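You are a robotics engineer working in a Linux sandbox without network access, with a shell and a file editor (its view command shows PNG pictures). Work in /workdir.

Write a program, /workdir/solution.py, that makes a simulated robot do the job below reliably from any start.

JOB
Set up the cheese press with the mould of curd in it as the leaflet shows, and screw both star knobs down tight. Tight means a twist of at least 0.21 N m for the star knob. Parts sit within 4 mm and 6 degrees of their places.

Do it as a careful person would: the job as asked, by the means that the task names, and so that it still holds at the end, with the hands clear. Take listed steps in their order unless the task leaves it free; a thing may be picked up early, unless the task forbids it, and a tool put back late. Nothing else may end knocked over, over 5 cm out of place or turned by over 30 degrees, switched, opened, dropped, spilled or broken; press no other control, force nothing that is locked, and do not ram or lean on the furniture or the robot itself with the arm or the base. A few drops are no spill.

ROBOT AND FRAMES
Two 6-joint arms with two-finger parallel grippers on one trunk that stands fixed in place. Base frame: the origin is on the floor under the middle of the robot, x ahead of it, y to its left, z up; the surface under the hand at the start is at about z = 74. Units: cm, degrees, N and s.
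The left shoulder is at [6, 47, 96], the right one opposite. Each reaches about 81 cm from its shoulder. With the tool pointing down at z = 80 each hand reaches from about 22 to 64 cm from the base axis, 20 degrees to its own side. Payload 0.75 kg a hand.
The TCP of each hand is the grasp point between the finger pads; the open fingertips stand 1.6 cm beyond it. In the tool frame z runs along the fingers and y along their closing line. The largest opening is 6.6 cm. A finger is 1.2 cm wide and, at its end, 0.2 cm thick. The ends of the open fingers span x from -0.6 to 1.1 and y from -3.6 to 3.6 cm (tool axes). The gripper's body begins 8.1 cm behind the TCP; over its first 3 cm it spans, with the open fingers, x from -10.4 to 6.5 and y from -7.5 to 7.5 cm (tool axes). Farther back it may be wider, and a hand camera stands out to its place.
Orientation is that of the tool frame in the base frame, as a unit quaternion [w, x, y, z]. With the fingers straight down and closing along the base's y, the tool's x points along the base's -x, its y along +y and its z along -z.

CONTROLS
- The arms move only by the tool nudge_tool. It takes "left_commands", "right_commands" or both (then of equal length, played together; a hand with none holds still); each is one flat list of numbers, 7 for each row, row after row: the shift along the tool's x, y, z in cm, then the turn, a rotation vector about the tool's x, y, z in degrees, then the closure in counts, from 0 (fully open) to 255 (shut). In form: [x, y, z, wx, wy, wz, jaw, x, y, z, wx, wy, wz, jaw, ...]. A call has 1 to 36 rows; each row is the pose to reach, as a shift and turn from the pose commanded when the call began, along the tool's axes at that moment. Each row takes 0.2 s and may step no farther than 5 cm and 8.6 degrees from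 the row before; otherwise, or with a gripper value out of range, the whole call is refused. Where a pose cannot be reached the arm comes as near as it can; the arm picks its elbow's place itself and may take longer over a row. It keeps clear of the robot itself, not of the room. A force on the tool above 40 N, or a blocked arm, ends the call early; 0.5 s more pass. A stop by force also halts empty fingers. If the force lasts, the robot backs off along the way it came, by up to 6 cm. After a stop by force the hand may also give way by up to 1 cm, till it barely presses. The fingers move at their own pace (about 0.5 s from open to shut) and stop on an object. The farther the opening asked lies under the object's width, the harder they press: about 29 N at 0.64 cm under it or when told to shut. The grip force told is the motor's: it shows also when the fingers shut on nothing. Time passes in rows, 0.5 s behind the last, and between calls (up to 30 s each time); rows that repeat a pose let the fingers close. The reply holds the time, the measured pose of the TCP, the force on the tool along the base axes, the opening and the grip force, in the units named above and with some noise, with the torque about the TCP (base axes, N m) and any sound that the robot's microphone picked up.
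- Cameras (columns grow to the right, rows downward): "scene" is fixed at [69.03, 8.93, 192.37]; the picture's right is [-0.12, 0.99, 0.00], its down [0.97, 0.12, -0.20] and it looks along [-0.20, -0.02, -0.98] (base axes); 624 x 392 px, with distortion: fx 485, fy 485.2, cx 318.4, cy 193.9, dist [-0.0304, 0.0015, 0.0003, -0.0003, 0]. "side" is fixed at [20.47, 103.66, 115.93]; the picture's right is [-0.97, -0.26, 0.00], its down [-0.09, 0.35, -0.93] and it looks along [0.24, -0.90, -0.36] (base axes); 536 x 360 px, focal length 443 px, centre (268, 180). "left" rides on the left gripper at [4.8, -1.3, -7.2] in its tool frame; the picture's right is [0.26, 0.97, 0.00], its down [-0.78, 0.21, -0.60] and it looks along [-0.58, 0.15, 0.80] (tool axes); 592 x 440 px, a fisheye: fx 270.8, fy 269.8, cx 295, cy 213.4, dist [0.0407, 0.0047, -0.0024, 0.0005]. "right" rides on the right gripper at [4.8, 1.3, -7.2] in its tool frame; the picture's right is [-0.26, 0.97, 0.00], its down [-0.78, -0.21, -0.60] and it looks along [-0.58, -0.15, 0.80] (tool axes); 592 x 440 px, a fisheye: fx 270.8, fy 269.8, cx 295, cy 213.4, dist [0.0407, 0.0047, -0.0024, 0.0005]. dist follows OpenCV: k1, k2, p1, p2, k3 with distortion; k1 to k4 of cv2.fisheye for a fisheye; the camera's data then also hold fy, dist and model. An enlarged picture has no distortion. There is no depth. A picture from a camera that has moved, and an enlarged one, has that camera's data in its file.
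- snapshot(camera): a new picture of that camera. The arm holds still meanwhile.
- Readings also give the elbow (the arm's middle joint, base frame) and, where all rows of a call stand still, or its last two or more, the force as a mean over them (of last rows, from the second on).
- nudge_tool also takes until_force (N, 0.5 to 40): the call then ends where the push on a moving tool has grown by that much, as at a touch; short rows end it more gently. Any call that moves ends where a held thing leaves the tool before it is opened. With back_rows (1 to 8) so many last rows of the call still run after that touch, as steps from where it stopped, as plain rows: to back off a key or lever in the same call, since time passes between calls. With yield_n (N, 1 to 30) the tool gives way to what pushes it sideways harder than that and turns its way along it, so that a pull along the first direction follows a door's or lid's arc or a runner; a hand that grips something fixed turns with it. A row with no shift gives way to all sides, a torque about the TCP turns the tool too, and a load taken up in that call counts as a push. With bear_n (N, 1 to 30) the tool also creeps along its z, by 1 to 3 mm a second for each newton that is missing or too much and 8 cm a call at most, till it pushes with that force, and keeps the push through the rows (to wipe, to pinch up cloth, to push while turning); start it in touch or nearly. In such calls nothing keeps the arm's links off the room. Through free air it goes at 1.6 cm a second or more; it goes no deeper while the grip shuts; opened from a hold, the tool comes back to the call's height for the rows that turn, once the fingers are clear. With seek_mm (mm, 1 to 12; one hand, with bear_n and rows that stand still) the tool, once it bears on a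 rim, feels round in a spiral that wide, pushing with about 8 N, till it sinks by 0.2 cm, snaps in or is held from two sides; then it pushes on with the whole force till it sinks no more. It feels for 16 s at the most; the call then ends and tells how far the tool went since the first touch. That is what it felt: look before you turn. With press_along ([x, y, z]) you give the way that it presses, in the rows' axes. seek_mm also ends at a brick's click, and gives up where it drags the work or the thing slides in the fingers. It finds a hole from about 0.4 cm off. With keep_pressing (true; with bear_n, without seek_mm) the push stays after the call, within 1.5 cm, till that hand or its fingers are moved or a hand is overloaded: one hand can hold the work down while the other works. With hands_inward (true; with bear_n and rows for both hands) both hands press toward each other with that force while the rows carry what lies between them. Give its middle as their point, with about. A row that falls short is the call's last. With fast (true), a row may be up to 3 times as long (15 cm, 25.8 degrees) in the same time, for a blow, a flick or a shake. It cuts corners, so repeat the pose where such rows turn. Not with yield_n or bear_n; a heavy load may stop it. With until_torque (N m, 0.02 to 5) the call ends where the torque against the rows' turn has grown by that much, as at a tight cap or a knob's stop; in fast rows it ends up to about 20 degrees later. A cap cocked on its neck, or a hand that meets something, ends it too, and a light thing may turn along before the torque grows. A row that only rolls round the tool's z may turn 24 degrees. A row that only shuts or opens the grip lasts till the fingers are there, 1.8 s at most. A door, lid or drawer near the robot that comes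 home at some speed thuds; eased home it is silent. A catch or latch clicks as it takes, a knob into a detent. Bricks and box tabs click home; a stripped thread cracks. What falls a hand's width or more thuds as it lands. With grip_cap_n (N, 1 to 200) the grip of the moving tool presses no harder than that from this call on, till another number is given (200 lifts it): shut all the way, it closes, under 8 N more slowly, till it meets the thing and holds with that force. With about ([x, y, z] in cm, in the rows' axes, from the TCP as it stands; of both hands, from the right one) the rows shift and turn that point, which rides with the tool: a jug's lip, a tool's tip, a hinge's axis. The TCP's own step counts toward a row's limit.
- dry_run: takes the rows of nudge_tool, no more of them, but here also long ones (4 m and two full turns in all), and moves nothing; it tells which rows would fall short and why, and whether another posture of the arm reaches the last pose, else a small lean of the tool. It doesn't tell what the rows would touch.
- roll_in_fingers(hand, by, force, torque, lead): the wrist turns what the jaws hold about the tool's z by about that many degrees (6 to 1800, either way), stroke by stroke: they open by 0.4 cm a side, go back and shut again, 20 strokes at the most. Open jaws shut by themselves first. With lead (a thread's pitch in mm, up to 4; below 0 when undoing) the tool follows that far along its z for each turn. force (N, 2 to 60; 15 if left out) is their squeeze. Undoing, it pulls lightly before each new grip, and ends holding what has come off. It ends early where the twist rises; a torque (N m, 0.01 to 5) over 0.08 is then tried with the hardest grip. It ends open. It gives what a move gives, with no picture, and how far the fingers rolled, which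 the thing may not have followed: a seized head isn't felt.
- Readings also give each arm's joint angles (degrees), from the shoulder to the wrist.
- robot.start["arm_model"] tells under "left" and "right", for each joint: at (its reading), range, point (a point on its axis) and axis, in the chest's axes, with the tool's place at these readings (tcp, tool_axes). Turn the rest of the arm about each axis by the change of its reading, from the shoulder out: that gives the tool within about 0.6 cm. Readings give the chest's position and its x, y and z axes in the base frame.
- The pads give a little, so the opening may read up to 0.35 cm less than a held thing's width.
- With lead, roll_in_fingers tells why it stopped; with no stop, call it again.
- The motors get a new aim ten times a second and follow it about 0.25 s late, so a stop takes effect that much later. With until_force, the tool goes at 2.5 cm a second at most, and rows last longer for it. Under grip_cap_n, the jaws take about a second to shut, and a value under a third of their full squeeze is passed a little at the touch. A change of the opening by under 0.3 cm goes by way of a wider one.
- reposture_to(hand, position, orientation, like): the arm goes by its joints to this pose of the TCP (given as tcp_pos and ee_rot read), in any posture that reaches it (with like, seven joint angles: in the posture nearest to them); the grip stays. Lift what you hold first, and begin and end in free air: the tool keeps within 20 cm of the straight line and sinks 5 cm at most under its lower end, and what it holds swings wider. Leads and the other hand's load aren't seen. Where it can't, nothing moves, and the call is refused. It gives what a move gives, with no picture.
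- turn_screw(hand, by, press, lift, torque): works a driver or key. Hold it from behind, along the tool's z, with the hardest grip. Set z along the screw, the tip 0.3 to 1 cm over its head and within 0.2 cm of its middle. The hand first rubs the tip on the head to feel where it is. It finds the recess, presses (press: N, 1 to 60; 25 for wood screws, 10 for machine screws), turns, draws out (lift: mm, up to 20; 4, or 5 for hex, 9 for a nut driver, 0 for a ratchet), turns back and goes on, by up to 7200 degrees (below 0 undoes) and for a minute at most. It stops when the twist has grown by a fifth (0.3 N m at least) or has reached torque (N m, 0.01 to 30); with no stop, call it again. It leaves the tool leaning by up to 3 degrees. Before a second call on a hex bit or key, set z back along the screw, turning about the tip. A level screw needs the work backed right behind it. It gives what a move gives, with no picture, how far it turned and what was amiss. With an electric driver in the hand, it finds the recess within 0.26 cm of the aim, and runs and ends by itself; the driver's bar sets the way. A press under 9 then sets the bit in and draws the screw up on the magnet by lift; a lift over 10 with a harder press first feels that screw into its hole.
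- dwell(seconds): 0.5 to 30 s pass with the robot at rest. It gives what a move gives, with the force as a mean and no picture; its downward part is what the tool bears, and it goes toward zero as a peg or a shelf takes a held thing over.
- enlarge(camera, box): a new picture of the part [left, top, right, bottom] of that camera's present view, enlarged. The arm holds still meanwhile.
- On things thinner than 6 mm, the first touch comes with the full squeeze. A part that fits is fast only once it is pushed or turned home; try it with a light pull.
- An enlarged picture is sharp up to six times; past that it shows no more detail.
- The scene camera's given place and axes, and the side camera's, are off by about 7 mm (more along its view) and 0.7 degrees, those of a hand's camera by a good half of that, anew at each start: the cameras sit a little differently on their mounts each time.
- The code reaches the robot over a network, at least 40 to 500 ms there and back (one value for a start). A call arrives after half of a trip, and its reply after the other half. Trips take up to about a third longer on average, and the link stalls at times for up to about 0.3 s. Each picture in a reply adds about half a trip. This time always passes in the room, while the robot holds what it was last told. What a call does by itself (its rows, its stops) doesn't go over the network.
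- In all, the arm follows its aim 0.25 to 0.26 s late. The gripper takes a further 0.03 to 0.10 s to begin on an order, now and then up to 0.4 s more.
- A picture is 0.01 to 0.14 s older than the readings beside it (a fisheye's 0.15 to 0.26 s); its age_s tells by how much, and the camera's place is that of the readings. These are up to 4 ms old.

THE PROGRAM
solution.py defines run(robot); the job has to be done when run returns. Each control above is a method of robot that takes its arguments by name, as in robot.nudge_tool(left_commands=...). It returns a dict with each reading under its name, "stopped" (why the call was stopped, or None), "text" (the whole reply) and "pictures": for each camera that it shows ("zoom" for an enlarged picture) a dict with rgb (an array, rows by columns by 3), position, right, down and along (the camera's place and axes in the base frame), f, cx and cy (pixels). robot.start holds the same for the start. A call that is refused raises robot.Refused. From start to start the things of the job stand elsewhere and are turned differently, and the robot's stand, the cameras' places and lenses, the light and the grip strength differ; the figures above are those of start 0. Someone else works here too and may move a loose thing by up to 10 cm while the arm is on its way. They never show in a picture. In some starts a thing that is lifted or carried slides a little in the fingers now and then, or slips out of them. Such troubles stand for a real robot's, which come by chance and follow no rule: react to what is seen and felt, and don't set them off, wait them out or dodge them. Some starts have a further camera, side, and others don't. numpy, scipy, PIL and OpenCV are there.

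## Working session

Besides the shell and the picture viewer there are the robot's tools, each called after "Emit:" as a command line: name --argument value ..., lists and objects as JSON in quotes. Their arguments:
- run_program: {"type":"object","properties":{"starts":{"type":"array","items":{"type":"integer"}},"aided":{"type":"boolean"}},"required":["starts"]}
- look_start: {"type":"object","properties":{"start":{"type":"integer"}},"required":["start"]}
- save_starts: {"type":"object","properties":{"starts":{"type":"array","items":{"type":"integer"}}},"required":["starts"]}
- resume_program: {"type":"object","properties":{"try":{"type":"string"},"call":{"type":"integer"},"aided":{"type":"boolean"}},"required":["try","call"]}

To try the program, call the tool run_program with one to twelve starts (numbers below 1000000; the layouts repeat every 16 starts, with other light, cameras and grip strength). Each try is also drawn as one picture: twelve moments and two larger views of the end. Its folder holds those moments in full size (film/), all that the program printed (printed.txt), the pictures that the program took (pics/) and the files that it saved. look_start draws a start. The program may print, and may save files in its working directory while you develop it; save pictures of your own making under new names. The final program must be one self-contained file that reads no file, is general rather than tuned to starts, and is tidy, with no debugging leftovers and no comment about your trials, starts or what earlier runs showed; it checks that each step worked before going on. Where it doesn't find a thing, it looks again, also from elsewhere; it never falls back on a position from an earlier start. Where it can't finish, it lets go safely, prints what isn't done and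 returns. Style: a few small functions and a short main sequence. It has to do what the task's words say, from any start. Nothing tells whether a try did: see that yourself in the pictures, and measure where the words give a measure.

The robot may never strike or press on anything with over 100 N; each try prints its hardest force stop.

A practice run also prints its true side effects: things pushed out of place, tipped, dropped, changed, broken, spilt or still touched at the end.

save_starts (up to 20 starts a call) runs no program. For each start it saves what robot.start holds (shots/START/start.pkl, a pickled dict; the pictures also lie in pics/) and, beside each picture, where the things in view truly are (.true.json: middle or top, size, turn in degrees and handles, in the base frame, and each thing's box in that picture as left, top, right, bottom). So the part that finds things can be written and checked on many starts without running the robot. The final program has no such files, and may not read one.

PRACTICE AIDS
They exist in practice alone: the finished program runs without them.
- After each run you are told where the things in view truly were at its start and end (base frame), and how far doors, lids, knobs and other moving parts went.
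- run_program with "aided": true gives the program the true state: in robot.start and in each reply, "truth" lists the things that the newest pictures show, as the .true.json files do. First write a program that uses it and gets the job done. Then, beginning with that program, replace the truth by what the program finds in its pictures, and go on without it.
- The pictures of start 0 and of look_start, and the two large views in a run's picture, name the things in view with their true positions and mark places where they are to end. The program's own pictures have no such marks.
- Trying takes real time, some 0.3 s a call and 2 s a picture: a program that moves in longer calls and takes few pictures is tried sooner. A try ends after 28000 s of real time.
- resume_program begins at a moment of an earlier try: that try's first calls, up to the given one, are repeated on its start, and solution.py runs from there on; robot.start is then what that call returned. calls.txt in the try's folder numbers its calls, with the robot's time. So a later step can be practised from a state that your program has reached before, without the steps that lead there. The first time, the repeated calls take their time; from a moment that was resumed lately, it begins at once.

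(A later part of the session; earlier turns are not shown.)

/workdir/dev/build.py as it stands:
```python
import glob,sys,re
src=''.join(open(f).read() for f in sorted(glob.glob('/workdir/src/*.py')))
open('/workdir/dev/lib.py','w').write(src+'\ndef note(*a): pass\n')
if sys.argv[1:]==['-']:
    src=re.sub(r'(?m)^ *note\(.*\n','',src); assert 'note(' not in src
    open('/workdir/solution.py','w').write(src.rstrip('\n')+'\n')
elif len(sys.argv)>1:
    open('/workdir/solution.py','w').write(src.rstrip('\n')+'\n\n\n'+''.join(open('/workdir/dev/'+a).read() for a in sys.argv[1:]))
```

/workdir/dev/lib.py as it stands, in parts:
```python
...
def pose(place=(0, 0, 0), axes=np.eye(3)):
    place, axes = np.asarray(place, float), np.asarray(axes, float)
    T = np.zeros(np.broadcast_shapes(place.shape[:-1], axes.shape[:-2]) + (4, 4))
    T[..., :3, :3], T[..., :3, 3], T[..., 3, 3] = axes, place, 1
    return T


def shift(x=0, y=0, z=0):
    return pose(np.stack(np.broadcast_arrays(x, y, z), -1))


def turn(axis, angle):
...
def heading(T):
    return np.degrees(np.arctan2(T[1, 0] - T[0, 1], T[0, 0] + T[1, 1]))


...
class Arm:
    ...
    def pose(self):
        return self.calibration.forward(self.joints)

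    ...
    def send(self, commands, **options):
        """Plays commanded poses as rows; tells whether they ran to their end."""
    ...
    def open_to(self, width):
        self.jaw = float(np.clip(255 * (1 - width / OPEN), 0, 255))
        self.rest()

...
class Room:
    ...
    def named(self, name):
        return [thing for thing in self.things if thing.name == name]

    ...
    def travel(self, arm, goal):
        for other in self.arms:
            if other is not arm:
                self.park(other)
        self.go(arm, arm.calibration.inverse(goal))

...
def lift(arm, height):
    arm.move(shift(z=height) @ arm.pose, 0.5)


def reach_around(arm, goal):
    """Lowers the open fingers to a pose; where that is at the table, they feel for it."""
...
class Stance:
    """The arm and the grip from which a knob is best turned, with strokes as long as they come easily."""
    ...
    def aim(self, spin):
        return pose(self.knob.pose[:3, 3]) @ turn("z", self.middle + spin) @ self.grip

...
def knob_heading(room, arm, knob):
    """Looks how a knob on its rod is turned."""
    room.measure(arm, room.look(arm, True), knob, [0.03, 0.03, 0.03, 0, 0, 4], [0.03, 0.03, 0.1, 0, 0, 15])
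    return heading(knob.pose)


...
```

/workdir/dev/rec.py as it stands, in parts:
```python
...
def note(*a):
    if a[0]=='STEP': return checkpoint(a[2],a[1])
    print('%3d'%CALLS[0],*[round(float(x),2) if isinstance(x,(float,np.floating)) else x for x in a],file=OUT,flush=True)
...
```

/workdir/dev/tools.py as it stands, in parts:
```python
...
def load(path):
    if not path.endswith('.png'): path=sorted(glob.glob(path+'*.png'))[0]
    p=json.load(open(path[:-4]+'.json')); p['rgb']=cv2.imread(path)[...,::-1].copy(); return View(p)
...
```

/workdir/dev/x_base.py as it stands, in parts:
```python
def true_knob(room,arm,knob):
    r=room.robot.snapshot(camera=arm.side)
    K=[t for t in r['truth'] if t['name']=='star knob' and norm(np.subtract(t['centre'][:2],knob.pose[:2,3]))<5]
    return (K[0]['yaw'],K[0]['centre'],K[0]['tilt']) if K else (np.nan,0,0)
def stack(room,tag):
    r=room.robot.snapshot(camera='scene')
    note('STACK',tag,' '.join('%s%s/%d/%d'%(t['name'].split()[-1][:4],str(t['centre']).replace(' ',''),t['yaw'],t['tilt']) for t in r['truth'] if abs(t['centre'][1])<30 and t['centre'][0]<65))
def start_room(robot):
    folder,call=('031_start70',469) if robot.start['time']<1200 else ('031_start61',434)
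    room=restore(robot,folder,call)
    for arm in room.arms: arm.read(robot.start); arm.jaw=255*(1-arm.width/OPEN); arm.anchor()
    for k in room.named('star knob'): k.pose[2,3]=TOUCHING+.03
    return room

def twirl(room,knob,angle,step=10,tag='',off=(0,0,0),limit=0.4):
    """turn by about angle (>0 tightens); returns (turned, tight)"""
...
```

```bash
cd /workdir; cat > /tmp/snd.py <<'E'
import sys,glob,pickle,re,collections
sys.path.insert(0,'dev')
class U(pickle.Unpickler):
    def find_class(s,m,n):
        try: return super().find_class(m,n)
        except Exception: return type(n,(),{})
C=collections.Counter(); keys=collections.Counter()
for f in sorted(glob.glob('runs/03[1-5]*/log.pkl')):
    LOG,_=U(open(f,'rb')).load()
    for i,(n,k,r) in enumerate(LOG):
        for key in r: keys[key]+=1
        for l in r.get('text','').splitlines():
            l2=re.sub(r'-?[\d.]+(e-?\d+)?','#',l)[:110]
            C[l2]+=1
for l,c in C.most_common(70): print(c,l)
print(keys)
E
python3 /tmp/snd.py
```

```text
19951 time: #
19951 left_tcp_pos: [#, #, #]
19951 left_ee_rot: [#, #, #, #]
19951 left_contact_force: [#, #, #]
19951 left_moment: [#, #, #]
19951 left_width: #
19951 left_finger_force: #
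19951 left_joint angles: [#, #, #, #, #, #, #]
19951 left_elbow: [#, #, #]
19951 right_tcp_pos: [#, #, #]
19951 right_ee_rot: [#, #, #, #]
19951 right_contact_force: [#, #, #]
19951 right_moment: [#, #, #]
19951 right_width: #
19951 right_finger_force: #
19951 right_joint angles: [#, #, #, #, #, #, #]
19951 right_elbow: [#, #, #]
19951 chest position: [#, #, #]
19951 chest axes: [[#, #, #], [#, #, #], [#, #, #]]
13766 right joints allow a turn about the tool's z of: [#, #]
6655 left_mean force: [#, #, #]
6655 right_mean force: [#, #, #]
5998 left joints allow a turn about the tool's z of: [#, #]
2326 taken
1821 # times; it has an f, cx and cy of its own
74 stopped in row # (right hand): the torque grew by the amount asked; the commanded pose is now the measured one
31 stopped in row # (left hand): the torque grew by the amount asked; the commanded pose is now the measured one
3 right hand out of reach, approached as far as the arm can: row # (row #: the arm can't take that pose from thi
2 stopped in row # (left hand): the held thing left the tool; the commanded pose is now the measured one
1 stopped in row # (right hand): the held thing left the tool; the commanded pose is now the measured one
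Counter({'stopped': 24098, 'text': 24098, 'pictures': 24098, 'wall': 24071, 'time': 19951, 'left_tcp_pos': 19951, 'left_ee_rot': 19951, 'left_contact_force': 19951, 'left_moment': 19951, 'left_width': 19951, 'left_finger_force': 19951, 'left_joint angles': 19951, 'left_elbow': 19951, 'right_tcp_pos': 19951, 'right_ee_rot': 19951, 'right_contact_force': 19951, 'right_moment': 19951, 'right_width': 19951, 'right_finger_force': 19951, 'right_joint angles': 19951, 'right_elbow': 19951, 'chest position': 19951, 'chest axes': 19951, "right joints allow a turn about the tool's z of": 13766, 'left_mean force': 6655, 'right_mean force': 6655, "left joints allow a turn about the tool's z of": 5998, 'taken': 2326, 'truth': 830, '8.16 times; it has an f, cx and cy of its own': 55, '3.32 times; it has an f, cx and cy of its own': 50, 'stopped in row 3 (right hand)': 27, '3.03 times; it has an f, cx and cy of its own': 26, '3.56 times; it has an f, cx and cy of its own': 26, '4.46 times; it has an f, cx and cy of its own': 19, 'stopped in row 3 (left hand)': 17, '2.64 times; it has an f, cx and cy of its own': 17, '5.10 times; it has an f, cx and cy of its own': 17, '3.23 times; it has an f, cx and cy of its own': 16, '5.46 times; it has an f, cx and cy of its own': 16, '4.09 times; it has an f, cx and cy of its own': 15, '5.32 times; it has an f, cx and cy of its own': 15, '2.79 times; it has an f, cx and cy of its own': 15, '2.71 times; it has an f, cx and cy of its own': 14, '3.01 times; it has an f, cx and cy of its own': 14, '2.87 times; it has an f, cx and cy of its own': 14, '5.39 times; it has an f, cx and cy of its own': 14, '4.88 times; it has an f, cx and cy of its own': 13, '3.44 times; it has an f, cx and cy of its own': 13, '3.40 times; it has an f, cx and cy of its own':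 13, '4.60 times; it has an f, cx and cy of its own': 12, '4.24 times; it has an f, cx and cy of its own': 12, '4.77 times; it has an f, cx and cy of its own': 12, '4.38 times; it has an f, cx and cy of its own': 12, '4.76 times; it has an f, cx and cy of its own': 12, '3.08 times; it has an f, cx and cy of its own': 12, '3.62 times; it has an f, cx and cy of its own': 12, '2.83 times; it has an f, cx and cy of its own': 11, '4.08 times; it has an f, cx and cy of its own': 11, '4.53 times; it has an f, cx and cy of its own': 11, '4.71 times; it has an f, cx and cy of its own': 11, '4.27 times; it has an f, cx and cy of its own': 11, '4.54 times; it has an f, cx and cy of its own': 11, '4.57 times; it has an f, cx and cy of its own': 10, '4.36 times; it has an f, cx and cy of its own': 10, '4.79 times; it has an f, cx and cy of its own': 10, '4.69 times; it has an f, cx and cy of its own': 10, '4.34 times; it has an f, cx and cy of its own': 10, '4.20 times; it has an f, cx and cy of its own': 10, '4.28 times; it has an f, cx and cy of its own': 10, '4.39 times; it has an f, cx and cy of its own': 10, '4.81 times; it has an f, cx and cy of its own': 10, '4.12 times; it has an f, cx and cy of its own': 9, '4.04 times; it has an f, cx and cy of its own': 9, '4.02 times; it has an f, cx and cy of its own': 9, '4.37 times; it has an f, cx and cy of its own': 9, '4.19 times; it has an f, cx and cy of its own': 9, '5.00 times; it has an f, cx and cy of its own': 9, '4.85 times; it has an f, cx and cy of its own': 9, '3.86 times; it has an f, cx and cy of its own': 9, '4.31 times; it has an f, cx and cy of its own': 9, '4.78 times; it has an f, cx and cy of its own': 9, '3.92 times; it has an f, cx and cy of its own': 8, '4.41 times; it has an f, cx and cy of its own': 8, '4.03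 times; it has an f, cx and cy of its own': 8, '4.16 times; it has an f, cx and cy of its own': 8, '4.70 times; it has an f, cx and cy of its own': 8, 'stopped in row 6 (right hand)': 8, '4.74 times; it has an f, cx and cy of its own': 8, '4.56 times; it has an f, cx and cy of its own': 8, '4.83 times; it has an f, cx and cy of its own': 8, '4.51 times; it has an f, cx and cy of its own': 8, '3.96 times; it has an f, cx and cy of its own': 8, '4.50 times; it has an f, cx and cy of its own': 8, '4.65 times; it has an f, cx and cy of its own': 8, '5.05 times; it has an f, cx and cy of its own': 8, '4.73 times; it has an f, cx and cy of its own': 8, '4.61 times; it has an f, cx and cy of its own': 8, '4.33 times; it has an f, cx and cy of its own': 7, '4.48 times; it has an f, cx and cy of its own': 7, '4.07 times; it has an f, cx and cy of its own': 7, '2.86 times; it has an f, cx and cy of its own': 7, '4.92 times; it has an f, cx and cy of its own': 7, '4.68 times; it has an f, cx and cy of its own': 7, '4.97 times; it has an f, cx and cy of its own': 7, '3.91 times; it has an f, cx and cy of its own': 7, 'stopped in row 7 (right hand)': 7, '4.75 times; it has an f, cx and cy of its own': 7, 'stopped in row 4 (right hand)': 7, '4.18 times; it has an f, cx and cy of its own': 7, '4.52 times; it has an f, cx and cy of its own': 7, '4.26 times; it has an f, cx and cy of its own': 7, '4.44 times; it has an f, cx and cy of its own': 7, '4.43 times; it has an f, cx and cy of its own': 6, '4.17 times; it has an f, cx and cy of its own': 6, '4.15 times; it has an f, cx and cy of its own': 6, '4.45 times; it has an f, cx and cy of its own': 6, '4.42 times; it has an f, cx and cy of its own': 6, '4.40 times; it has an f, cx and cy of its own': 6, '2.54 times; it has an f, cx and cy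 of its own': 6, '4.21 times; it has an f, cx and cy of its own': 6, '4.84 times; it has an f, cx and cy of its own': 6, '2.52 times; it has an f, cx and cy of its own': 6, '4.49 times; it has an f, cx and cy of its own': 6, '5.43 times; it has an f, cx and cy of its own': 6, '3.79 times; it has an f, cx and cy of its own': 6, '4.94 times; it has an f, cx and cy of its own': 6, '4.82 times; it has an f, cx and cy of its own': 6, '2.68 times; it has an f, cx and cy of its own': 6, '3.99 times; it has an f, cx and cy of its own': 6, '2.55 times; it has an f, cx and cy of its own': 6, '6.24 times; it has an f, cx and cy of its own': 6, '4.47 times; it has an f, cx and cy of its own': 6, '5.12 times; it has an f, cx and cy of its own': 6, '4.86 times; it has an f, cx and cy of its own': 6, '2.69 times; it has an f, cx and cy of its own': 5, '5.08 times; it has an f, cx and cy of its own': 5, '3.89 times; it has an f, cx and cy of its own': 5, '4.29 times; it has an f, cx and cy of its own': 5, '4.00 times; it has an f, cx and cy of its own': 5, '5.78 times; it has an f, cx and cy of its own': 5, '4.11 times; it has an f, cx and cy of its own': 5, '4.66 times; it has an f, cx and cy of its own': 5, '3.74 times; it has an f, cx and cy of its own': 5, '5.57 times; it has an f, cx and cy of its own': 5, '5.18 times; it has an f, cx and cy of its own': 5, '5.23 times; it has an f, cx and cy of its own': 5, '6.46 times; it has an f, cx and cy of its own': 5, '4.63 times; it has an f, cx and cy of its own': 5, '4.10 times; it has an f, cx and cy of its own': 5, '4.90 times; it has an f, cx and cy of its own': 5, '4.80 times; it has an f, cx and cy of its own': 5, '4.72 times; it has an f, cx and cy of its own': 5, '3.95 times; it has an f, cx and cy of its own': 5, '5.61 times; it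 has an f, cx and cy of its own': 5, '6.29 times; it has an f, cx and cy of its own': 5, '4.62 times; it has an f, cx and cy of its own': 5, '4.35 times; it has an f, cx and cy of its own': 5, '4.89 times; it has an f, cx and cy of its own': 5, '2.33 times; it has an f, cx and cy of its own': 5, '5.48 times; it has an f, cx and cy of its own': 5, '5.69 times; it has an f, cx and cy of its own': 5, '5.02 times; it has an f, cx and cy of its own': 4, '4.55 times; it has an f, cx and cy of its own': 4, '4.23 times; it has an f, cx and cy of its own': 4, '2.02 times; it has an f, cx and cy of its own': 4, '5.73 times; it has an f, cx and cy of its own': 4, '4.22 times; it has an f, cx and cy of its own': 4, '5.04 times; it has an f, cx and cy of its own': 4, 'stopped in row 24 (right hand)': 4, '4.06 times; it has an f, cx and cy of its own': 4, '3.83 times; it has an f, cx and cy of its own': 4, '2.36 times; it has an f, cx and cy of its own': 4, '2.37 times; it has an f, cx and cy of its own': 4, '2.39 times; it has an f, cx and cy of its own': 4, '2.91 times; it has an f, cx and cy of its own': 4, '3.94 times; it has an f, cx and cy of its own': 4, '5.17 times; it has an f, cx and cy of its own': 4, '4.59 times; it has an f, cx and cy of its own': 4, '6.43 times; it has an f, cx and cy of its own': 4, 'stopped in row 16 (right hand)': 4, '5.06 times; it has an f, cx and cy of its own': 4, '4.30 times; it has an f, cx and cy of its own': 4, '3.13 times; it has an f, cx and cy of its own': 4, '2.75 times; it has an f, cx and cy of its own': 4, '5.01 times; it has an f, cx and cy of its own': 4, '2.82 times; it has an f, cx and cy of its own': 4, '3.84 times; it has an f, cx and cy of its own': 4, '2.84 times; it has an f, cx and cy of its own': 4, '2.15 times; it has an f,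 cx and cy of its own': 4, '2.63 times; it has an f, cx and cy of its own': 4, '5.71 times; it has an f, cx and cy of its own': 4, '6.10 times; it has an f, cx and cy of its own': 4, '5.14 times; it has an f, cx and cy of its own': 4, 'stopped in row 4 (left hand)': 4, '4.99 times; it has an f, cx and cy of its own': 4, '2.92 times; it has an f, cx and cy of its own': 4, '5.15 times; it has an f, cx and cy of its own': 4, '2.40 times; it has an f, cx and cy of its own': 4, '5.24 times; it has an f, cx and cy of its own': 4, '4.98 times; it has an f, cx and cy of its own': 4, '3.93 times; it has an f, cx and cy of its own': 4, '5.03 times; it has an f, cx and cy of its own': 4, '5.19 times; it has an f, cx and cy of its own': 4, '3.02 times; it has an f, cx and cy of its own': 4, '5.16 times; it has an f, cx and cy of its own': 4, '5.64 times; it has an f, cx and cy of its own': 4, '2.59 times; it has an f, cx and cy of its own': 3, '3.00 times; it has an f, cx and cy of its own': 3, '1.92 times; it has an f, cx and cy of its own': 3, '5.86 times; it has an f, cx and cy of its own': 3, '4.32 times; it has an f, cx and cy of its own': 3, 'stopped in row 6 (left hand)': 3, '4.01 times; it has an f, cx and cy of its own': 3, '1.89 times; it has an f, cx and cy of its own': 3, '6.34 times; it has an f, cx and cy of its own': 3, 'stopped in row 14 (right hand)': 3, '3.75 times; it has an f, cx and cy of its own': 3, 'stopped in row 5 (right hand)': 3, 'stopped in row 13 (left hand)': 3, '2.23 times; it has an f, cx and cy of its own': 3, '2.60 times; it has an f, cx and cy of its own': 3, '6.02 times; it has an f, cx and cy of its own': 3, '2.22 times; it has an f, cx and cy of its own': 3, '2.05 times; it has an f, cx and cy of its own': 3, '3.63 times; it has an f, cx and cy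 of its own': 3, '6.28 times; it has an f, cx and cy of its own': 3, '3.50 times; it has an f, cx and cy of its own': 3, '6.14 times; it has an f, cx and cy of its own': 3, '5.45 times; it has an f, cx and cy of its own': 3, '5.53 times; it has an f, cx and cy of its own': 3, '6.20 times; it has an f, cx and cy of its own': 3, '5.25 times; it has an f, cx and cy of its own': 3, '4.91 times; it has an f, cx and cy of its own': 3, '2.51 times; it has an f, cx and cy of its own': 3, '2.43 times; it has an f, cx and cy of its own': 3, '5.99 times; it has an f, cx and cy of its own': 3, 'right hand out of reach, approached as far as the arm can': 3, '2.10 times; it has an f, cx and cy of its own': 3, '5.42 times; it has an f, cx and cy of its own': 3, '5.20 times; it has an f, cx and cy of its own': 3, '2.56 times; it has an f, cx and cy of its own': 3, '2.72 times; it has an f, cx and cy of its own': 3, '6.40 times; it has an f, cx and cy of its own': 3, '5.37 times; it has an f, cx and cy of its own': 3, '5.38 times; it has an f, cx and cy of its own': 3, '6.63 times; it has an f, cx and cy of its own': 3, '4.13 times; it has an f, cx and cy of its own': 3, '2.28 times; it has an f, cx and cy of its own': 3, '6.70 times; it has an f, cx and cy of its own': 3, '5.50 times; it has an f, cx and cy of its own': 3, '4.67 times; it has an f, cx and cy of its own': 3, '2.61 times; it has an f, cx and cy of its own': 3, '2.19 times; it has an f, cx and cy of its own': 3, '2.44 times; it has an f, cx and cy of its own': 3, '2.48 times; it has an f, cx and cy of its own': 3, '6.09 times; it has an f, cx and cy of its own': 3, '2.06 times; it has an f, cx and cy of its own': 3, '2.17 times; it has an f, cx and cy of its own': 3, '6.73 times; it has an f, cx and cy of its own': 3, '4.96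 times; it has an f, cx and cy of its own': 3, '5.36 times; it has an f, cx and cy of its own': 3, '6.44 times; it has an f, cx and cy of its own': 3, '3.15 times; it has an f, cx and cy of its own': 2, '3.28 times; it has an f, cx and cy of its own': 2, '3.12 times; it has an f, cx and cy of its own': 2, '1.94 times; it has an f, cx and cy of its own': 2, '6.77 times; it has an f, cx and cy of its own': 2, '3.80 times; it has an f, cx and cy of its own': 2, '5.63 times; it has an f, cx and cy of its own': 2, '3.88 times; it has an f, cx and cy of its own': 2, '2.18 times; it has an f, cx and cy of its own': 2, '2.07 times; it has an f, cx and cy of its own': 2, '6.30 times; it has an f, cx and cy of its own': 2, '5.35 times; it has an f, cx and cy of its own': 2, '5.87 times; it has an f, cx and cy of its own': 2, 'stopped in row 13 (right hand)': 2, '3.72 times; it has an f, cx and cy of its own': 2, '3.98 times; it has an f, cx and cy of its own': 2, '4.05 times; it has an f, cx and cy of its own': 2, '2.46 times; it has an f, cx and cy of its own': 2, '2.47 times; it has an f, cx and cy of its own': 2, '4.25 times; it has an f, cx and cy of its own': 2, '5.55 times; it has an f, cx and cy of its own': 2, '6.41 times; it has an f, cx and cy of its own': 2, '6.08 times; it has an f, cx and cy of its own': 2, '2.35 times; it has an f, cx and cy of its own': 2, '2.70 times; it has an f, cx and cy of its own': 2, '6.12 times; it has an f, cx and cy of its own': 2, '5.65 times; it has an f, cx and cy of its own': 2, '6.36 times; it has an f, cx and cy of its own': 2, '2.08 times; it has an f, cx and cy of its own': 2, '6.25 times; it has an f, cx and cy of its own': 2, '5.88 times; it has an f, cx and cy of its own': 2, '6.49 times; it has an f, cx and cy of its own': 2, '3.71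 times; it has an f, cx and cy of its own': 2, '3.64 times; it has an f, cx and cy of its own': 2, '3.73 times; it has an f, cx and cy of its own': 2, '3.35 times; it has an f, cx and cy of its own': 2, '2.73 times; it has an f, cx and cy of its own': 2, '6.79 times; it has an f, cx and cy of its own': 2, '5.80 times; it has an f, cx and cy of its own': 2, '5.09 times; it has an f, cx and cy of its own': 2, '2.81 times; it has an f, cx and cy of its own': 2, '2.57 times; it has an f, cx and cy of its own': 2, '1.77 times; it has an f, cx and cy of its own': 2, '5.44 times; it has an f, cx and cy of its own': 2, '6.13 times; it has an f, cx and cy of its own': 2, '3.59 times; it has an f, cx and cy of its own': 2, '3.90 times; it has an f, cx and cy of its own': 2, '2.42 times; it has an f, cx and cy of its own': 2, '6.54 times; it has an f, cx and cy of its own': 2, '5.77 times; it has an f, cx and cy of its own': 2, '4.64 times; it has an f, cx and cy of its own': 2, 'stopped in row 18 (right hand)': 2, 'stopped in row 21 (right hand)': 2, 'stopped in row 20 (right hand)': 2, '6.60 times; it has an f, cx and cy of its own': 2, '4.58 times; it has an f, cx and cy of its own': 2, '6.39 times; it has an f, cx and cy of its own': 2, '5.31 times; it has an f, cx and cy of its own': 2, '2.41 times; it has an f, cx and cy of its own': 2, '6.05 times; it has an f, cx and cy of its own': 2, '5.81 times; it has an f, cx and cy of its own': 2, '6.56 times; it has an f, cx and cy of its own': 2, '5.70 times; it has an f, cx and cy of its own': 2, '3.38 times; it has an f, cx and cy of its own': 2, '2.90 times; it has an f, cx and cy of its own': 2, '6.59 times; it has an f, cx and cy of its own': 2, '6.85 times; it has an f, cx and cy of its own': 2, '7.10 times; it has an f, cx and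 cy of its own': 2, '4.93 times; it has an f, cx and cy of its own': 2, '3.06 times; it has an f, cx and cy of its own': 2, '5.74 times; it has an f, cx and cy of its own': 2, '7.67 times; it has an f, cx and cy of its own': 2, '3.60 times; it has an f, cx and cy of its own': 2, '5.27 times; it has an f, cx and cy of its own': 2, '4.87 times; it has an f, cx and cy of its own': 2, '1.76 times; it has an f, cx and cy of its own': 2, '5.41 times; it has an f, cx and cy of its own': 2, '6.27 times; it has an f, cx and cy of its own': 2, '5.67 times; it has an f, cx and cy of its own': 2, '1.96 times; it has an f, cx and cy of its own': 2, '4.14 times; it has an f, cx and cy of its own': 2, '2.00 times; it has an f, cx and cy of its own': 2, '6.26 times; it has an f, cx and cy of its own': 2, '5.07 times; it has an f, cx and cy of its own': 2, '2.20 times; it has an f, cx and cy of its own': 2, '2.53 times; it has an f, cx and cy of its own': 2, '1.88 times; it has an f, cx and cy of its own': 2, '5.59 times; it has an f, cx and cy of its own': 2, '3.29 times; it has an f, cx and cy of its own': 2, '3.97 times; it has an f, cx and cy of its own': 2, '5.89 times; it has an f, cx and cy of its own': 2, '6.82 times; it has an f, cx and cy of its own': 2, '2.94 times; it has an f, cx and cy of its own': 2, '2.93 times; it has an f, cx and cy of its own': 2, '6.67 times; it has an f, cx and cy of its own': 2, '5.11 times; it has an f, cx and cy of its own': 2, '6.16 times; it has an f, cx and cy of its own': 2, '6.92 times; it has an f, cx and cy of its own': 2, '3.25 times; it has an f, cx and cy of its own': 1, '3.26 times; it has an f, cx and cy of its own': 1, 'stopped in row 1 (left hand)': 1, '6.31 times; it has an f, cx and cy of its own': 1, '5.60 times; it has an f, cx and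 cy of its own': 1, '3.77 times; it has an f, cx and cy of its own': 1, 'stopped in row 12 (left hand)': 1, 'stopped in row 7 (left hand)': 1, '1.93 times; it has an f, cx and cy of its own': 1, '6.17 times; it has an f, cx and cy of its own': 1, '7.90 times; it has an f, cx and cy of its own': 1, '5.79 times; it has an f, cx and cy of its own': 1, '5.30 times; it has an f, cx and cy of its own': 1, 'stopped in row 29 (right hand)': 1, '3.69 times; it has an f, cx and cy of its own': 1, '2.89 times; it has an f, cx and cy of its own': 1, '2.97 times; it has an f, cx and cy of its own': 1, 'stopped in row 9 (right hand)': 1, '2.66 times; it has an f, cx and cy of its own': 1, '2.96 times; it has an f, cx and cy of its own': 1, '5.56 times; it has an f, cx and cy of its own': 1, '7.76 times; it has an f, cx and cy of its own': 1, '6.04 times; it has an f, cx and cy of its own': 1, '6.64 times; it has an f, cx and cy of its own': 1, '3.61 times; it has an f, cx and cy of its own': 1, '3.58 times; it has an f, cx and cy of its own': 1, '3.14 times; it has an f, cx and cy of its own': 1, '3.54 times; it has an f, cx and cy of its own': 1, '3.52 times; it has an f, cx and cy of its own': 1, '7.49 times; it has an f, cx and cy of its own': 1, '1.81 times; it has an f, cx and cy of its own': 1, '7.77 times; it has an f, cx and cy of its own': 1, '5.97 times; it has an f, cx and cy of its own': 1, '3.53 times; it has an f, cx and cy of its own': 1, '3.47 times; it has an f, cx and cy of its own': 1, '5.93 times; it has an f, cx and cy of its own': 1, '7.99 times; it has an f, cx and cy of its own': 1, '6.84 times; it has an f, cx and cy of its own': 1, 'stopped in row 30 (right hand)': 1, '2.03 times; it has an f, cx and cy of its own': 1, '2.09 times; it has an f, cx and cy of its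 own': 1, '6.11 times; it has an f, cx and cy of its own': 1, '7.14 times; it has an f, cx and cy of its own': 1, '5.83 times; it has an f, cx and cy of its own': 1, '7.03 times; it has an f, cx and cy of its own': 1, '5.51 times; it has an f, cx and cy of its own': 1, 'stopped in row 27 (right hand)': 1, 'stopped in row 5 (left hand)': 1, '2.31 times; it has an f, cx and cy of its own': 1, '3.39 times; it has an f, cx and cy of its own': 1, '3.19 times; it has an f, cx and cy of its own': 1, '3.21 times; it has an f, cx and cy of its own': 1, 'stopped in row 2 (left hand)': 1, '3.42 times; it has an f, cx and cy of its own': 1, '3.43 times; it has an f, cx and cy of its own': 1, '3.41 times; it has an f, cx and cy of its own': 1, '3.22 times; it has an f, cx and cy of its own': 1, '3.24 times; it has an f, cx and cy of its own': 1, '6.78 times; it has an f, cx and cy of its own': 1, '3.78 times; it has an f, cx and cy of its own': 1, '5.76 times; it has an f, cx and cy of its own': 1, '3.10 times; it has an f, cx and cy of its own': 1, '5.52 times; it has an f, cx and cy of its own': 1, '5.47 times; it has an f, cx and cy of its own': 1, '6.96 times; it has an f, cx and cy of its own': 1, '6.15 times; it has an f, cx and cy of its own': 1, '3.87 times; it has an f, cx and cy of its own': 1, '6.51 times; it has an f, cx and cy of its own': 1, 'stopped in row 25 (left hand)': 1, '1.80 times; it has an f, cx and cy of its own': 1, '7.39 times; it has an f, cx and cy of its own': 1, '5.22 times; it has an f, cx and cy of its own': 1, '5.95 times; it has an f, cx and cy of its own': 1, '6.00 times; it has an f, cx and cy of its own': 1, '3.76 times; it has an f, cx and cy of its own': 1, '6.58 times; it has an f, cx and cy of its own': 1, '1.99 times; it has an f, cx and cy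 of its own': 1, '2.62 times; it has an f, cx and cy of its own': 1, '2.34 times; it has an f, cx and cy of its own': 1, '2.24 times; it has an f, cx and cy of its own': 1, '6.32 times; it has an f, cx and cy of its own': 1, '6.71 times; it has an f, cx and cy of its own': 1, '2.85 times; it has an f, cx and cy of its own': 1, '3.65 times; it has an f, cx and cy of its own': 1, '6.53 times; it has an f, cx and cy of its own': 1, '7.36 times; it has an f, cx and cy of its own': 1, '7.24 times; it has an f, cx and cy of its own': 1, '6.57 times; it has an f, cx and cy of its own': 1, '2.77 times; it has an f, cx and cy of its own': 1, '2.29 times; it has an f, cx and cy of its own': 1, '6.72 times; it has an f, cx and cy of its own': 1, '5.28 times; it has an f, cx and cy of its own': 1, '6.21 times; it has an f, cx and cy of its own': 1, '6.22 times; it has an f, cx and cy of its own': 1, '4.95 times; it has an f, cx and cy of its own': 1, '2.32 times; it has an f, cx and cy of its own': 1, '6.65 times; it has an f, cx and cy of its own': 1, '7.04 times; it has an f, cx and cy of its own': 1, '7.34 times; it has an f, cx and cy of its own': 1, '7.17 times; it has an f, cx and cy of its own': 1, '6.19 times; it has an f, cx and cy of its own': 1, '7.68 times; it has an f, cx and cy of its own': 1, '6.94 times; it has an f, cx and cy of its own': 1, '5.40 times; it has an f, cx and cy of its own': 1, '2.78 times; it has an f, cx and cy of its own': 1, '2.80 times; it has an f, cx and cy of its own': 1, '6.61 times; it has an f, cx and cy of its own': 1, '6.91 times; it has an f, cx and cy of its own': 1, '6.50 times; it has an f, cx and cy of its own': 1, '3.37 times; it has an f, cx and cy of its own': 1, '7.72 times; it has an f, cx and cy of its own': 1, '6.38 times; it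 has an f, cx and cy of its own': 1, '5.98 times; it has an f, cx and cy of its own': 1, '5.21 times; it has an f, cx and cy of its own': 1, '2.74 times; it has an f, cx and cy of its own': 1, '3.09 times; it has an f, cx and cy of its own': 1, '3.11 times; it has an f, cx and cy of its own': 1, '2.99 times; it has an f, cx and cy of its own': 1, '6.93 times; it has an f, cx and cy of its own': 1, '6.69 times; it has an f, cx and cy of its own': 1, '3.81 times; it has an f, cx and cy of its own': 1, '3.04 times; it has an f, cx and cy of its own': 1, '7.74 times; it has an f, cx and cy of its own': 1, '7.07 times; it has an f, cx and cy of its own': 1, '7.09 times; it has an f, cx and cy of its own': 1, '6.55 times; it has an f, cx and cy of its own': 1, '1.84 times; it has an f, cx and cy of its own': 1, '2.45 times; it has an f, cx and cy of its own': 1, '2.25 times; it has an f, cx and cy of its own': 1, '1.97 times; it has an f, cx and cy of its own': 1, '1.90 times; it has an f, cx and cy of its own': 1, '6.83 times; it has an f, cx and cy of its own': 1})
```

View /workdir/start0/pics/000_side.png

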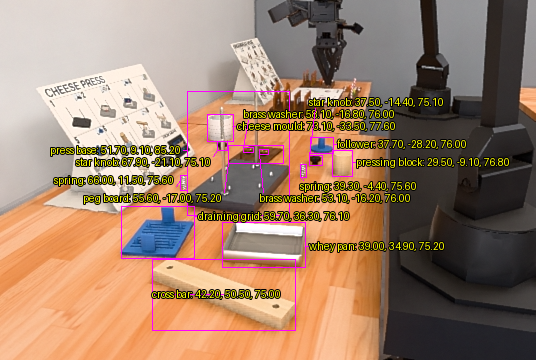

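```bash
cd /workdir; ls runs/034_start83/film | head -30; cat runs/034_start83/printed.txt; ls runs/034_start83/pics | tail -3; cat dev/t_knob.py; grep -E "PROBE|STROKE|FIRM" runs/034_start69/log.txt | tail -42 | cut -c1-150
```

```text
00_0s.png
01_68s.png
02_112s.png
03_179s.png
04_283s.png
05_389s.png
06_595s.png
07_770s.png
08_953s.png
09_1173s.png
10_1376s.png
11_1626s.png
The press is set up and both star knobs are tight.
968_right.png
969_zoom.json
969_zoom.png
import re,sys,glob,numpy as np
for d in sys.argv[1:]:
    try: L=open(d+'/log.txt').read().splitlines()
    except: continue
    passes=[]; cur=None; new=True
    for l in L:
        if 'fit star knob' in l: new=True
        m=re.search(r'(\d+) STROKE (\w+) (\S+) (\d+) (\S+) (\S+) (\S+) (\S+) (\S+)',l)
        if m:
            if new: cur=dict(side=m[2][0],lean=float(m[3]),sw=m[4],z0=float(m[6]),turn=0,tw=[],w=[]); passes.append(cur); new=False
            cur['turn']+=float(m[5]); cur['tw'].append(float(m[8])); cur['w'].append(float(m[7])); cur['el']=m[9]
        m=re.search(r'FIRM (\w+) (\w+) \S+ (\S+)',l)
        if m and m[1]=='True': cur['moved']=float(m[3])
    print(d)
    for k in (0,1):
        P=passes[k::2]
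        if P: print('   %s lean %2.0f el %s base %.2f w %.2f |'%(P[-1]['side'],P[-1]['lean'],P[-1]['el'],np.median(P[0]['tw']),np.median(P[0]['w'])),' '.join('%.2f:%d%s'%(p['z0'],p['turn'],'(%.0f)'%p['moved'] if 'moved' in p else '*' if p['tw'][-1]>.45 else '') for p in P),'| sum %d'%sum(p['turn'] for p in P))
860 STROKE right 35.0 32 59.67 21.39 3.14 0.17 59.7 [0.07 0.02 0.05]
864 PROBE 20.53 0.11 3.17 [9.6, 4.2, 0.1]
865 PROBE 10.85 0.12 3.17 [8.6, 5.8, -0.2]
866 PROBE 0.16 0.13 3.17 [-8.2, -7.0, 0.3]
867 PROBE -9.53 0.17 3.17 [-4.5, -5.7, -0.3]
868 PROBE -19.46 0.11 3.17 [-5.3, -6.8, 1.2]
869 PROBE -28.79 0.54 3.17 [-6.9, -6.9, -0.4]
869 STROKE right 35.0 32 59.34 21.37 3.17 0.54 59.7 [ 0.03 -0.02  0.  ]
874 FIRM True True 237.99 -1.98
883 PROBE 50.16 0.11 3.15 [-5.0, -7.5, -1.5]
884 PROBE 39.65 0.11 3.15 [0.9, 1.8, -7.8]
885 PROBE 29.94 0.16 3.15 [-2.8, -3.8, -1.2]
886 PROBE 19.82 0.14 3.15 [-3.9, -6.3, 4.0]
887 PROBE 10.23 0.14 3.15 [3.8, 3.4, -1.1]
888 PROBE 0.15 0.17 3.15 [3.5, 2.5, -0.3]
889 PROBE -10.06 0.16 3.15 [2.9, 2.8, -2.0]
890 PROBE -20.15 0.12 3.15 [5.5, 6.1, 1.4]
891 PROBE -29.74 0.16 3.15 [-2.0, -1.6, 5.0]
892 PROBE -39.87 0.17 3.15 [2.3, 2.1, -7.3]
893 PROBE -49.86 0.16 3.15 [5.9, 7.2, -3.6]
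894 PROBE -59.85 0.21 3.15 [4.6, 7.9, -4.0]
894 STROKE right 0.0 62 119.07 21.5 3.15 0.21 82.5 [0.01 0.05 0.11]
898 PROBE 50.76 0.18 3.15 [5.2, 2.0, -17.7]
899 PROBE 40.45 0.22 3.15 [3.9, 1.9, -17.6]
900 PROBE 30.44 0.18 3.15 [1.1, -0.2, -20.2]
901 PROBE 20.65 0.22 3.15 [2.8, 1.2, -17.3]
902 PROBE 12.07 0.51 3.16 [1.3, -0.6, -18.7]
902 STROKE right 0.0 62 48.08 21.46 3.16 0.51 81.9 [0.1  0.09 0.32]
907 FIRM True False 167.15 -16.51
916 PROBE 21.48 0.28 3.13 [5.9, 1.9, 0.1]
917 PROBE 12.8 0.75 3.09 [8.7, 3.9, -3.1]
917 STROKE right 35.0 32 18.35 21.34 3.09 0.75 70.6 [-0.08  0.11  0.07]
922 FIRM True True 18.35 0.07
931 PROBE 7.48 0.49 3.1 [-1.2, -2.9, 1.1]
931 STROKE right 0.0 62 8.29 21.43 3.1 0.49 81.7 [-0.05  0.02 -0.08]
936 FIRM True True 8.29 0.04
949 PROBE 21.59 0.44 3.12 [5.0, 0.5, 1.0]
949 STROKE right 35.0 32 9.59 21.33 3.12 0.44 69.1 [ 0.02  0.15 -0.16]
954 FIRM True True 9.59 0.15
963 PROBE 7.31 0.41 3.08 [-3.0, -5.3, -2.4]
963 STROKE right 0.0 62 8.51 21.49 3.08 0.41 81.5 [-0.08  0.   -0.03]
968 FIRM True True 8.51 0.07
```

```bash
cd /workdir; cat > dev/x_fine.py <<'E'
def creep(st,step,n,tag,limit=0.5):
    arm=st.arm; R=[]; s0=st.spin; axis=pose((arm.command@inv(st.grip))[:3,3])
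    for k in range(n):
        arm.send(np.array([axis@turn('z',-step)@inv(axis)@arm.command]))
        R.append('%.1f:%.2f'%(s0-st.spin,arm.twist))
        if np.sign(step)*arm.twist>limit: break
    note('FINE',tag,' '.join(R),'F',arm.reply[arm.side+'_contact_force'])
def take(room,knob):
    st=Stance(room,knob); arm=st.arm; s=lambda: (heading(knob.pose)-st.middle+30)%60-30
    arm.open_to(st.opening); room.travel(arm,shift(z=3)@st.aim(s())); knob_heading(room,arm,knob)
    reach_around(arm,st.aim(s())); arm.open_to(0); return st
def drop(room,st):
    knob=st.knob; knob.pose=pose(knob.pose[:3,3])@turn('z',st.middle+st.spin)
    st.arm.open_to(st.opening); note('FINE truth',true_knob(room,st.arm,knob)); lift(st.arm,3)
def main(robot):
    room=start_room(robot); near,far=room.named('star knob')
    twirl(room,near,480,200,'near quick')
    twirl(room,near,480,20,'near on',limit=0.35); stack(room,'near H')
    st=take(room,near)
    creep(st,1,8,'tighten'); creep(st,-0.7,20,'undo'); creep(st,0.7,30,'tighten again')
    st.arm.open_to(st.opening); note('FINE truth',true_knob(room,st.arm,near)); st.arm.open_to(0)
    creep(st,-0.6,10,'undo after regrip'); creep(st,1.5,12,'tighten third')
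    drop(room,st)
    twirl(room,far,200,10,'far with near at H'); stack(room,'far')
    twirl(room,near,-1080,200,'near free'); stack(room,'near free')
    twirl(room,far,-120,10,'far undo'); twirl(room,far,240,10,'far redo'); stack(room,'far redo')
E
python3 dev/build.py rec.py x_base.py x_fine.py
```

```text
(no output)
```

Emit:
resume_program --try "031_start70" --call 661 --aided true

```text
start 70: the program ran to its end; ended at 1599 s after 328 calls; force stops 0; side effects: none; picture: runs/036_start70/film.png
truly, at the start (base frame, cm): press base middle [41.7, -7.6, 85.2], turned -18.0 degrees; whey pan middle [39.1, 13.5, 75.2], turned -100.0 degrees; draining grid middle [55.7, 14.0, 76.1], turned -108.0 degrees; cheese mould middle [37.8, -28.7, 77.6], turned -53.0 degrees; follower middle [30.9, -40.6, 76.0], turned -80.0 degrees; pressing block middle [50.1, -24.7, 76.8], turned -124.0 degrees; cross bar middle [47.1, 31.9, 75.0], turned 171.0 degrees; spring middle [41.9, -41.4, 75.6], turned 126.0 degrees; brass washer middle [56.7, -44.8, 76.0], turned -90.0 degrees; spring middle [59.2, -25.8, 75.6], turned 39.0 degrees; brass washer middle [51.7, -44.8, 76.0], turned -90.0 degrees; star knob middle [77.3, -47.1, 75.1], turned -141.0 degrees; star knob middle [68.4, -28.0, 75.1], turned 41.0 degrees; peg board middle [54.2, -45.3, 75.2], turned -180.0 degrees; leaflet middle [77.5, -1.3, 87.3], turned -97.0 degrees
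truly, at the end (base frame, cm): press base middle [41.7, -7.6, 85.2], turned -18.0 degrees; whey pan middle [41.7, -7.5, 78.3], turned 163.0 degrees; draining grid middle [41.8, -7.6, 79.6], turned 163.0 degrees; cheese mould middle [41.9, -7.6, 81.9], turned -29.0 degrees; follower middle [41.9, -7.5, 85.3], turned -52.0 degrees; pressing block middle [42.0, -7.5, 86.9], turned -97.0 degrees; cross bar middle [41.8, -7.6, 90.7], turned -18.0 degrees; spring middle [51.3, -10.7, 93.3], turned -178.0 degrees; brass washer middle [51.3, -10.7, 95.1], turned -59.0 degrees; star knob middle [51.2, -10.6, 96.5], turned 117.0 degrees; star knob middle [32.2, -4.5, 96.7], turned 17.0 degrees; leaflet middle [77.5, -1.3, 87.3], turned -97.0 degrees; folded green t-shirt middle [41.2, 75.5, 77.1], turned -89.0 degrees; folded green t-shirt middle [41.5, 75.9, 75.0], turned -91.0 degrees; peg board middle [54.1, -45.3, 75.2], turned -180.0 degrees
```

```bash
cd /workdir; grep -E "TWIRL|STACK|FINE|Error|TEXT" runs/036_*/log.txt | cut -c1-700
```

```text
497 TWIRL near quick asked 480 hand 479.63 true 480.0 tight False (88.0, [32.2, -4.6, 96.4], 0) 119:0.06 | 240:0.08 | 360:0.06 | 480:0.09 |
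541 TWIRL near on asked 480 hand 457.95 true 427.0 tight True (21.0, [32.2, -4.5, 96.3], 0) 20:0.04 40:0.04 60:0.10 80:0.09 100:0.06 120:0.08 | 140:0.05 160:0.07 180:0.06 200:0.05 220:0.10 240:0.09 | 260:0.08 280:0.09 300:0.06 320:0.08 340:0.11 360:0.11 | 379:0.08 400:0.12 420:0.07 439:0.34 458:0.60 |
542 STACK near H base[41.7,-7.6,85.2]/-18/0 pan[41.7,-7.5,78.3]/163/0 grid[41.8,-7.6,79.6]/163/0 moul[41.8,-7.6,81.8]/-28/0 bar[41.8,-7.6,90.6]/-17/1 spri[51.3,-10.7,93.4]/-177/1 wash[32.1,-4.6,94.9]/-48/0 spri[32.1,-4.5,93.0]/77/0 wash[51.3,-10.7,95.2]/-57/0 knob[51.2,-10.6,96.6]/73/0 knob[32.2,-4.5,96.3]/21/0
554 FINE tighten 0.3:0.14 0.4:0.32 0.7:0.56 F [3.6, 3.7, 13.0]
574 FINE undo 0.1:0.38 0.2:0.23 0.1:0.06 -0.1:-0.11 -0.8:-0.05 -1.5:-0.07 -2.0:-0.06 -2.7:-0.06 -3.3:-0.07 -4.1:-0.03 -4.8:-0.06 -5.4:-0.06 -6.3:-0.09 -7.0:-0.10 -7.5:-0.04 -8.2:-0.08 -8.9:-0.11 -9.7:-0.10 -10.5:-0.10 -10.9:-0.14 F [-5.4, -6.4, 0.5]
595 FINE tighten again -0.1:0.01 0.1:0.06 0.5:0.07 1.7:0.10 2.2:0.10 2.8:0.07 3.3:0.10 4.2:0.10 4.7:0.07 5.7:0.08 6.0:0.09 7.1:0.10 7.5:0.13 8.4:0.13 8.7:0.12 9.7:0.11 10.4:0.14 11.0:0.14 11.2:0.36 11.2:0.48 11.6:0.55 F [2.8, 3.4, 12.7]
597 FINE truth (21.0, [32.2, -4.5, 96.3], 0)
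608 FINE undo after regrip 0.1:0.31 0.1:0.21 0.1:0.12 0.1:0.01 -0.2:-0.07 -0.9:-0.07 -1.7:-0.11 -2.1:-0.11 -2.9:-0.05 -3.2:-0.06 F [1.7, 3.4, 7.6]
613 FINE tighten third 0.3:0.08 1.8:0.07 3.1:0.09 3.3:0.38 4.6:0.52 F [3.2, 2.4, 13.5]
615 FINE truth (21.0, [32.2, -4.5, 96.3], 0)
660 TWIRL far with near at H asked 200 hand 199.81 true 198.0 tight False (-125.0, [51.2, -10.6, 96.6], 0) 9:0.17 18:0.15 28:0.12 37:0.18 45:0.17 | 55:0.12 65:0.14 75:0.18 85:0.17 96:0.20 105:0.21 | 115:0.18 125:0.17 135:0.16 145:0.15 155:0.15 165:0.18 | 173:0.16 182:0.14 191:0.14 200:0.19 |
661 STACK far base[41.7,-7.6,85.2]/-18/0 pan[41.7,-7.5,78.3]/163/0 grid[41.8,-7.7,79.5]/163/0 moul[41.9,-7.6,81.8]/-29/0 foll[41.9,-7.6,85.2]/-52/1 bloc[41.9,-7.5,86.8]/-97/1 bar[41.7,-7.6,90.6]/-18/1 spri[51.2,-10.8,93.3]/-178/0 wash[51.2,-10.7,95.2]/-59/0 knob[51.2,-10.6,96.6]/-125/0 knob[32.2,-4.5,96.3]/22/0
712 TWIRL near free asked -1080 hand 1079.97 true -1075.0 tight False (17.0, [32.2, -4.5, 96.7], 0) 69:-0.24 | 189:-0.18 | 310:-0.11 | 430:-0.06 | 550:-0.08 | 670:-0.07 | 790:-0.06 | 910:-0.05 | 1030:-0.03 | 1080:-0.08 |
713 STACK near free base[41.7,-7.6,85.2]/-18/0 pan[41.7,-7.5,78.3]/163/0 grid[41.8,-7.6,79.6]/163/0 moul[41.9,-7.6,81.9]/-29/0 foll[41.9,-7.5,85.3]/-52/0 bloc[42.0,-7.5,86.9]/-97/0 bar[41.8,-7.6,90.7]/-18/0 spri[51.3,-10.7,93.3]/-178/0 wash[32.2,-4.5,95.1]/-47/0 spri[32.2,-4.4,93.3]/77/0 wash[51.3,-10.7,95.1]/-59/0 knob[51.2,-10.6,96.6]/-124/0 knob[32.2,-4.5,96.7]/17/0
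749 TWIRL far undo asked -120 hand 119.78 true -121.0 tight False (-3.0, [51.2, -10.6, 96.6], 0) 9:-0.01 17:-0.03 26:-0.10 35:-0.08 | 45:-0.04 55:-0.06 65:-0.02 75:-0.02 85:-0.05 95:-0.09 | 107:-0.09 120:-0.04 |
796 TWIRL far redo asked 240 hand 239.85 true 240.0 tight False (117.0, [51.2, -10.6, 96.5], 0) 10:0.06 20:0.08 30:0.07 | 40:0.07 50:0.05 60:0.07 69:0.04 80:0.11 90:0.10 | 100:0.06 110:0.03 119:0.03 129:0.03 139:0.06 149:0.07 | 159:0.05 169:0.05 179:0.07 189:0.08 199:0.04 209:0.08 | 219:0.06 230:0.03 240:0.09 |
797 STACK far redo base[41.7,-7.6,85.2]/-18/0 pan[41.7,-7.5,78.3]/163/0 grid[41.8,-7.6,79.6]/163/0 moul[41.9,-7.6,81.9]/-29/0 foll[41.9,-7.5,85.3]/-52/0 bloc[42.0,-7.5,86.9]/-97/0 bar[41.8,-7.6,90.7]/-18/0 spri[51.3,-10.7,93.3]/-178/0 wash[51.3,-10.7,95.1]/-59/0 knob[51.2,-10.6,96.5]/117/0 knob[32.2,-4.5,96.7]/17/0
```

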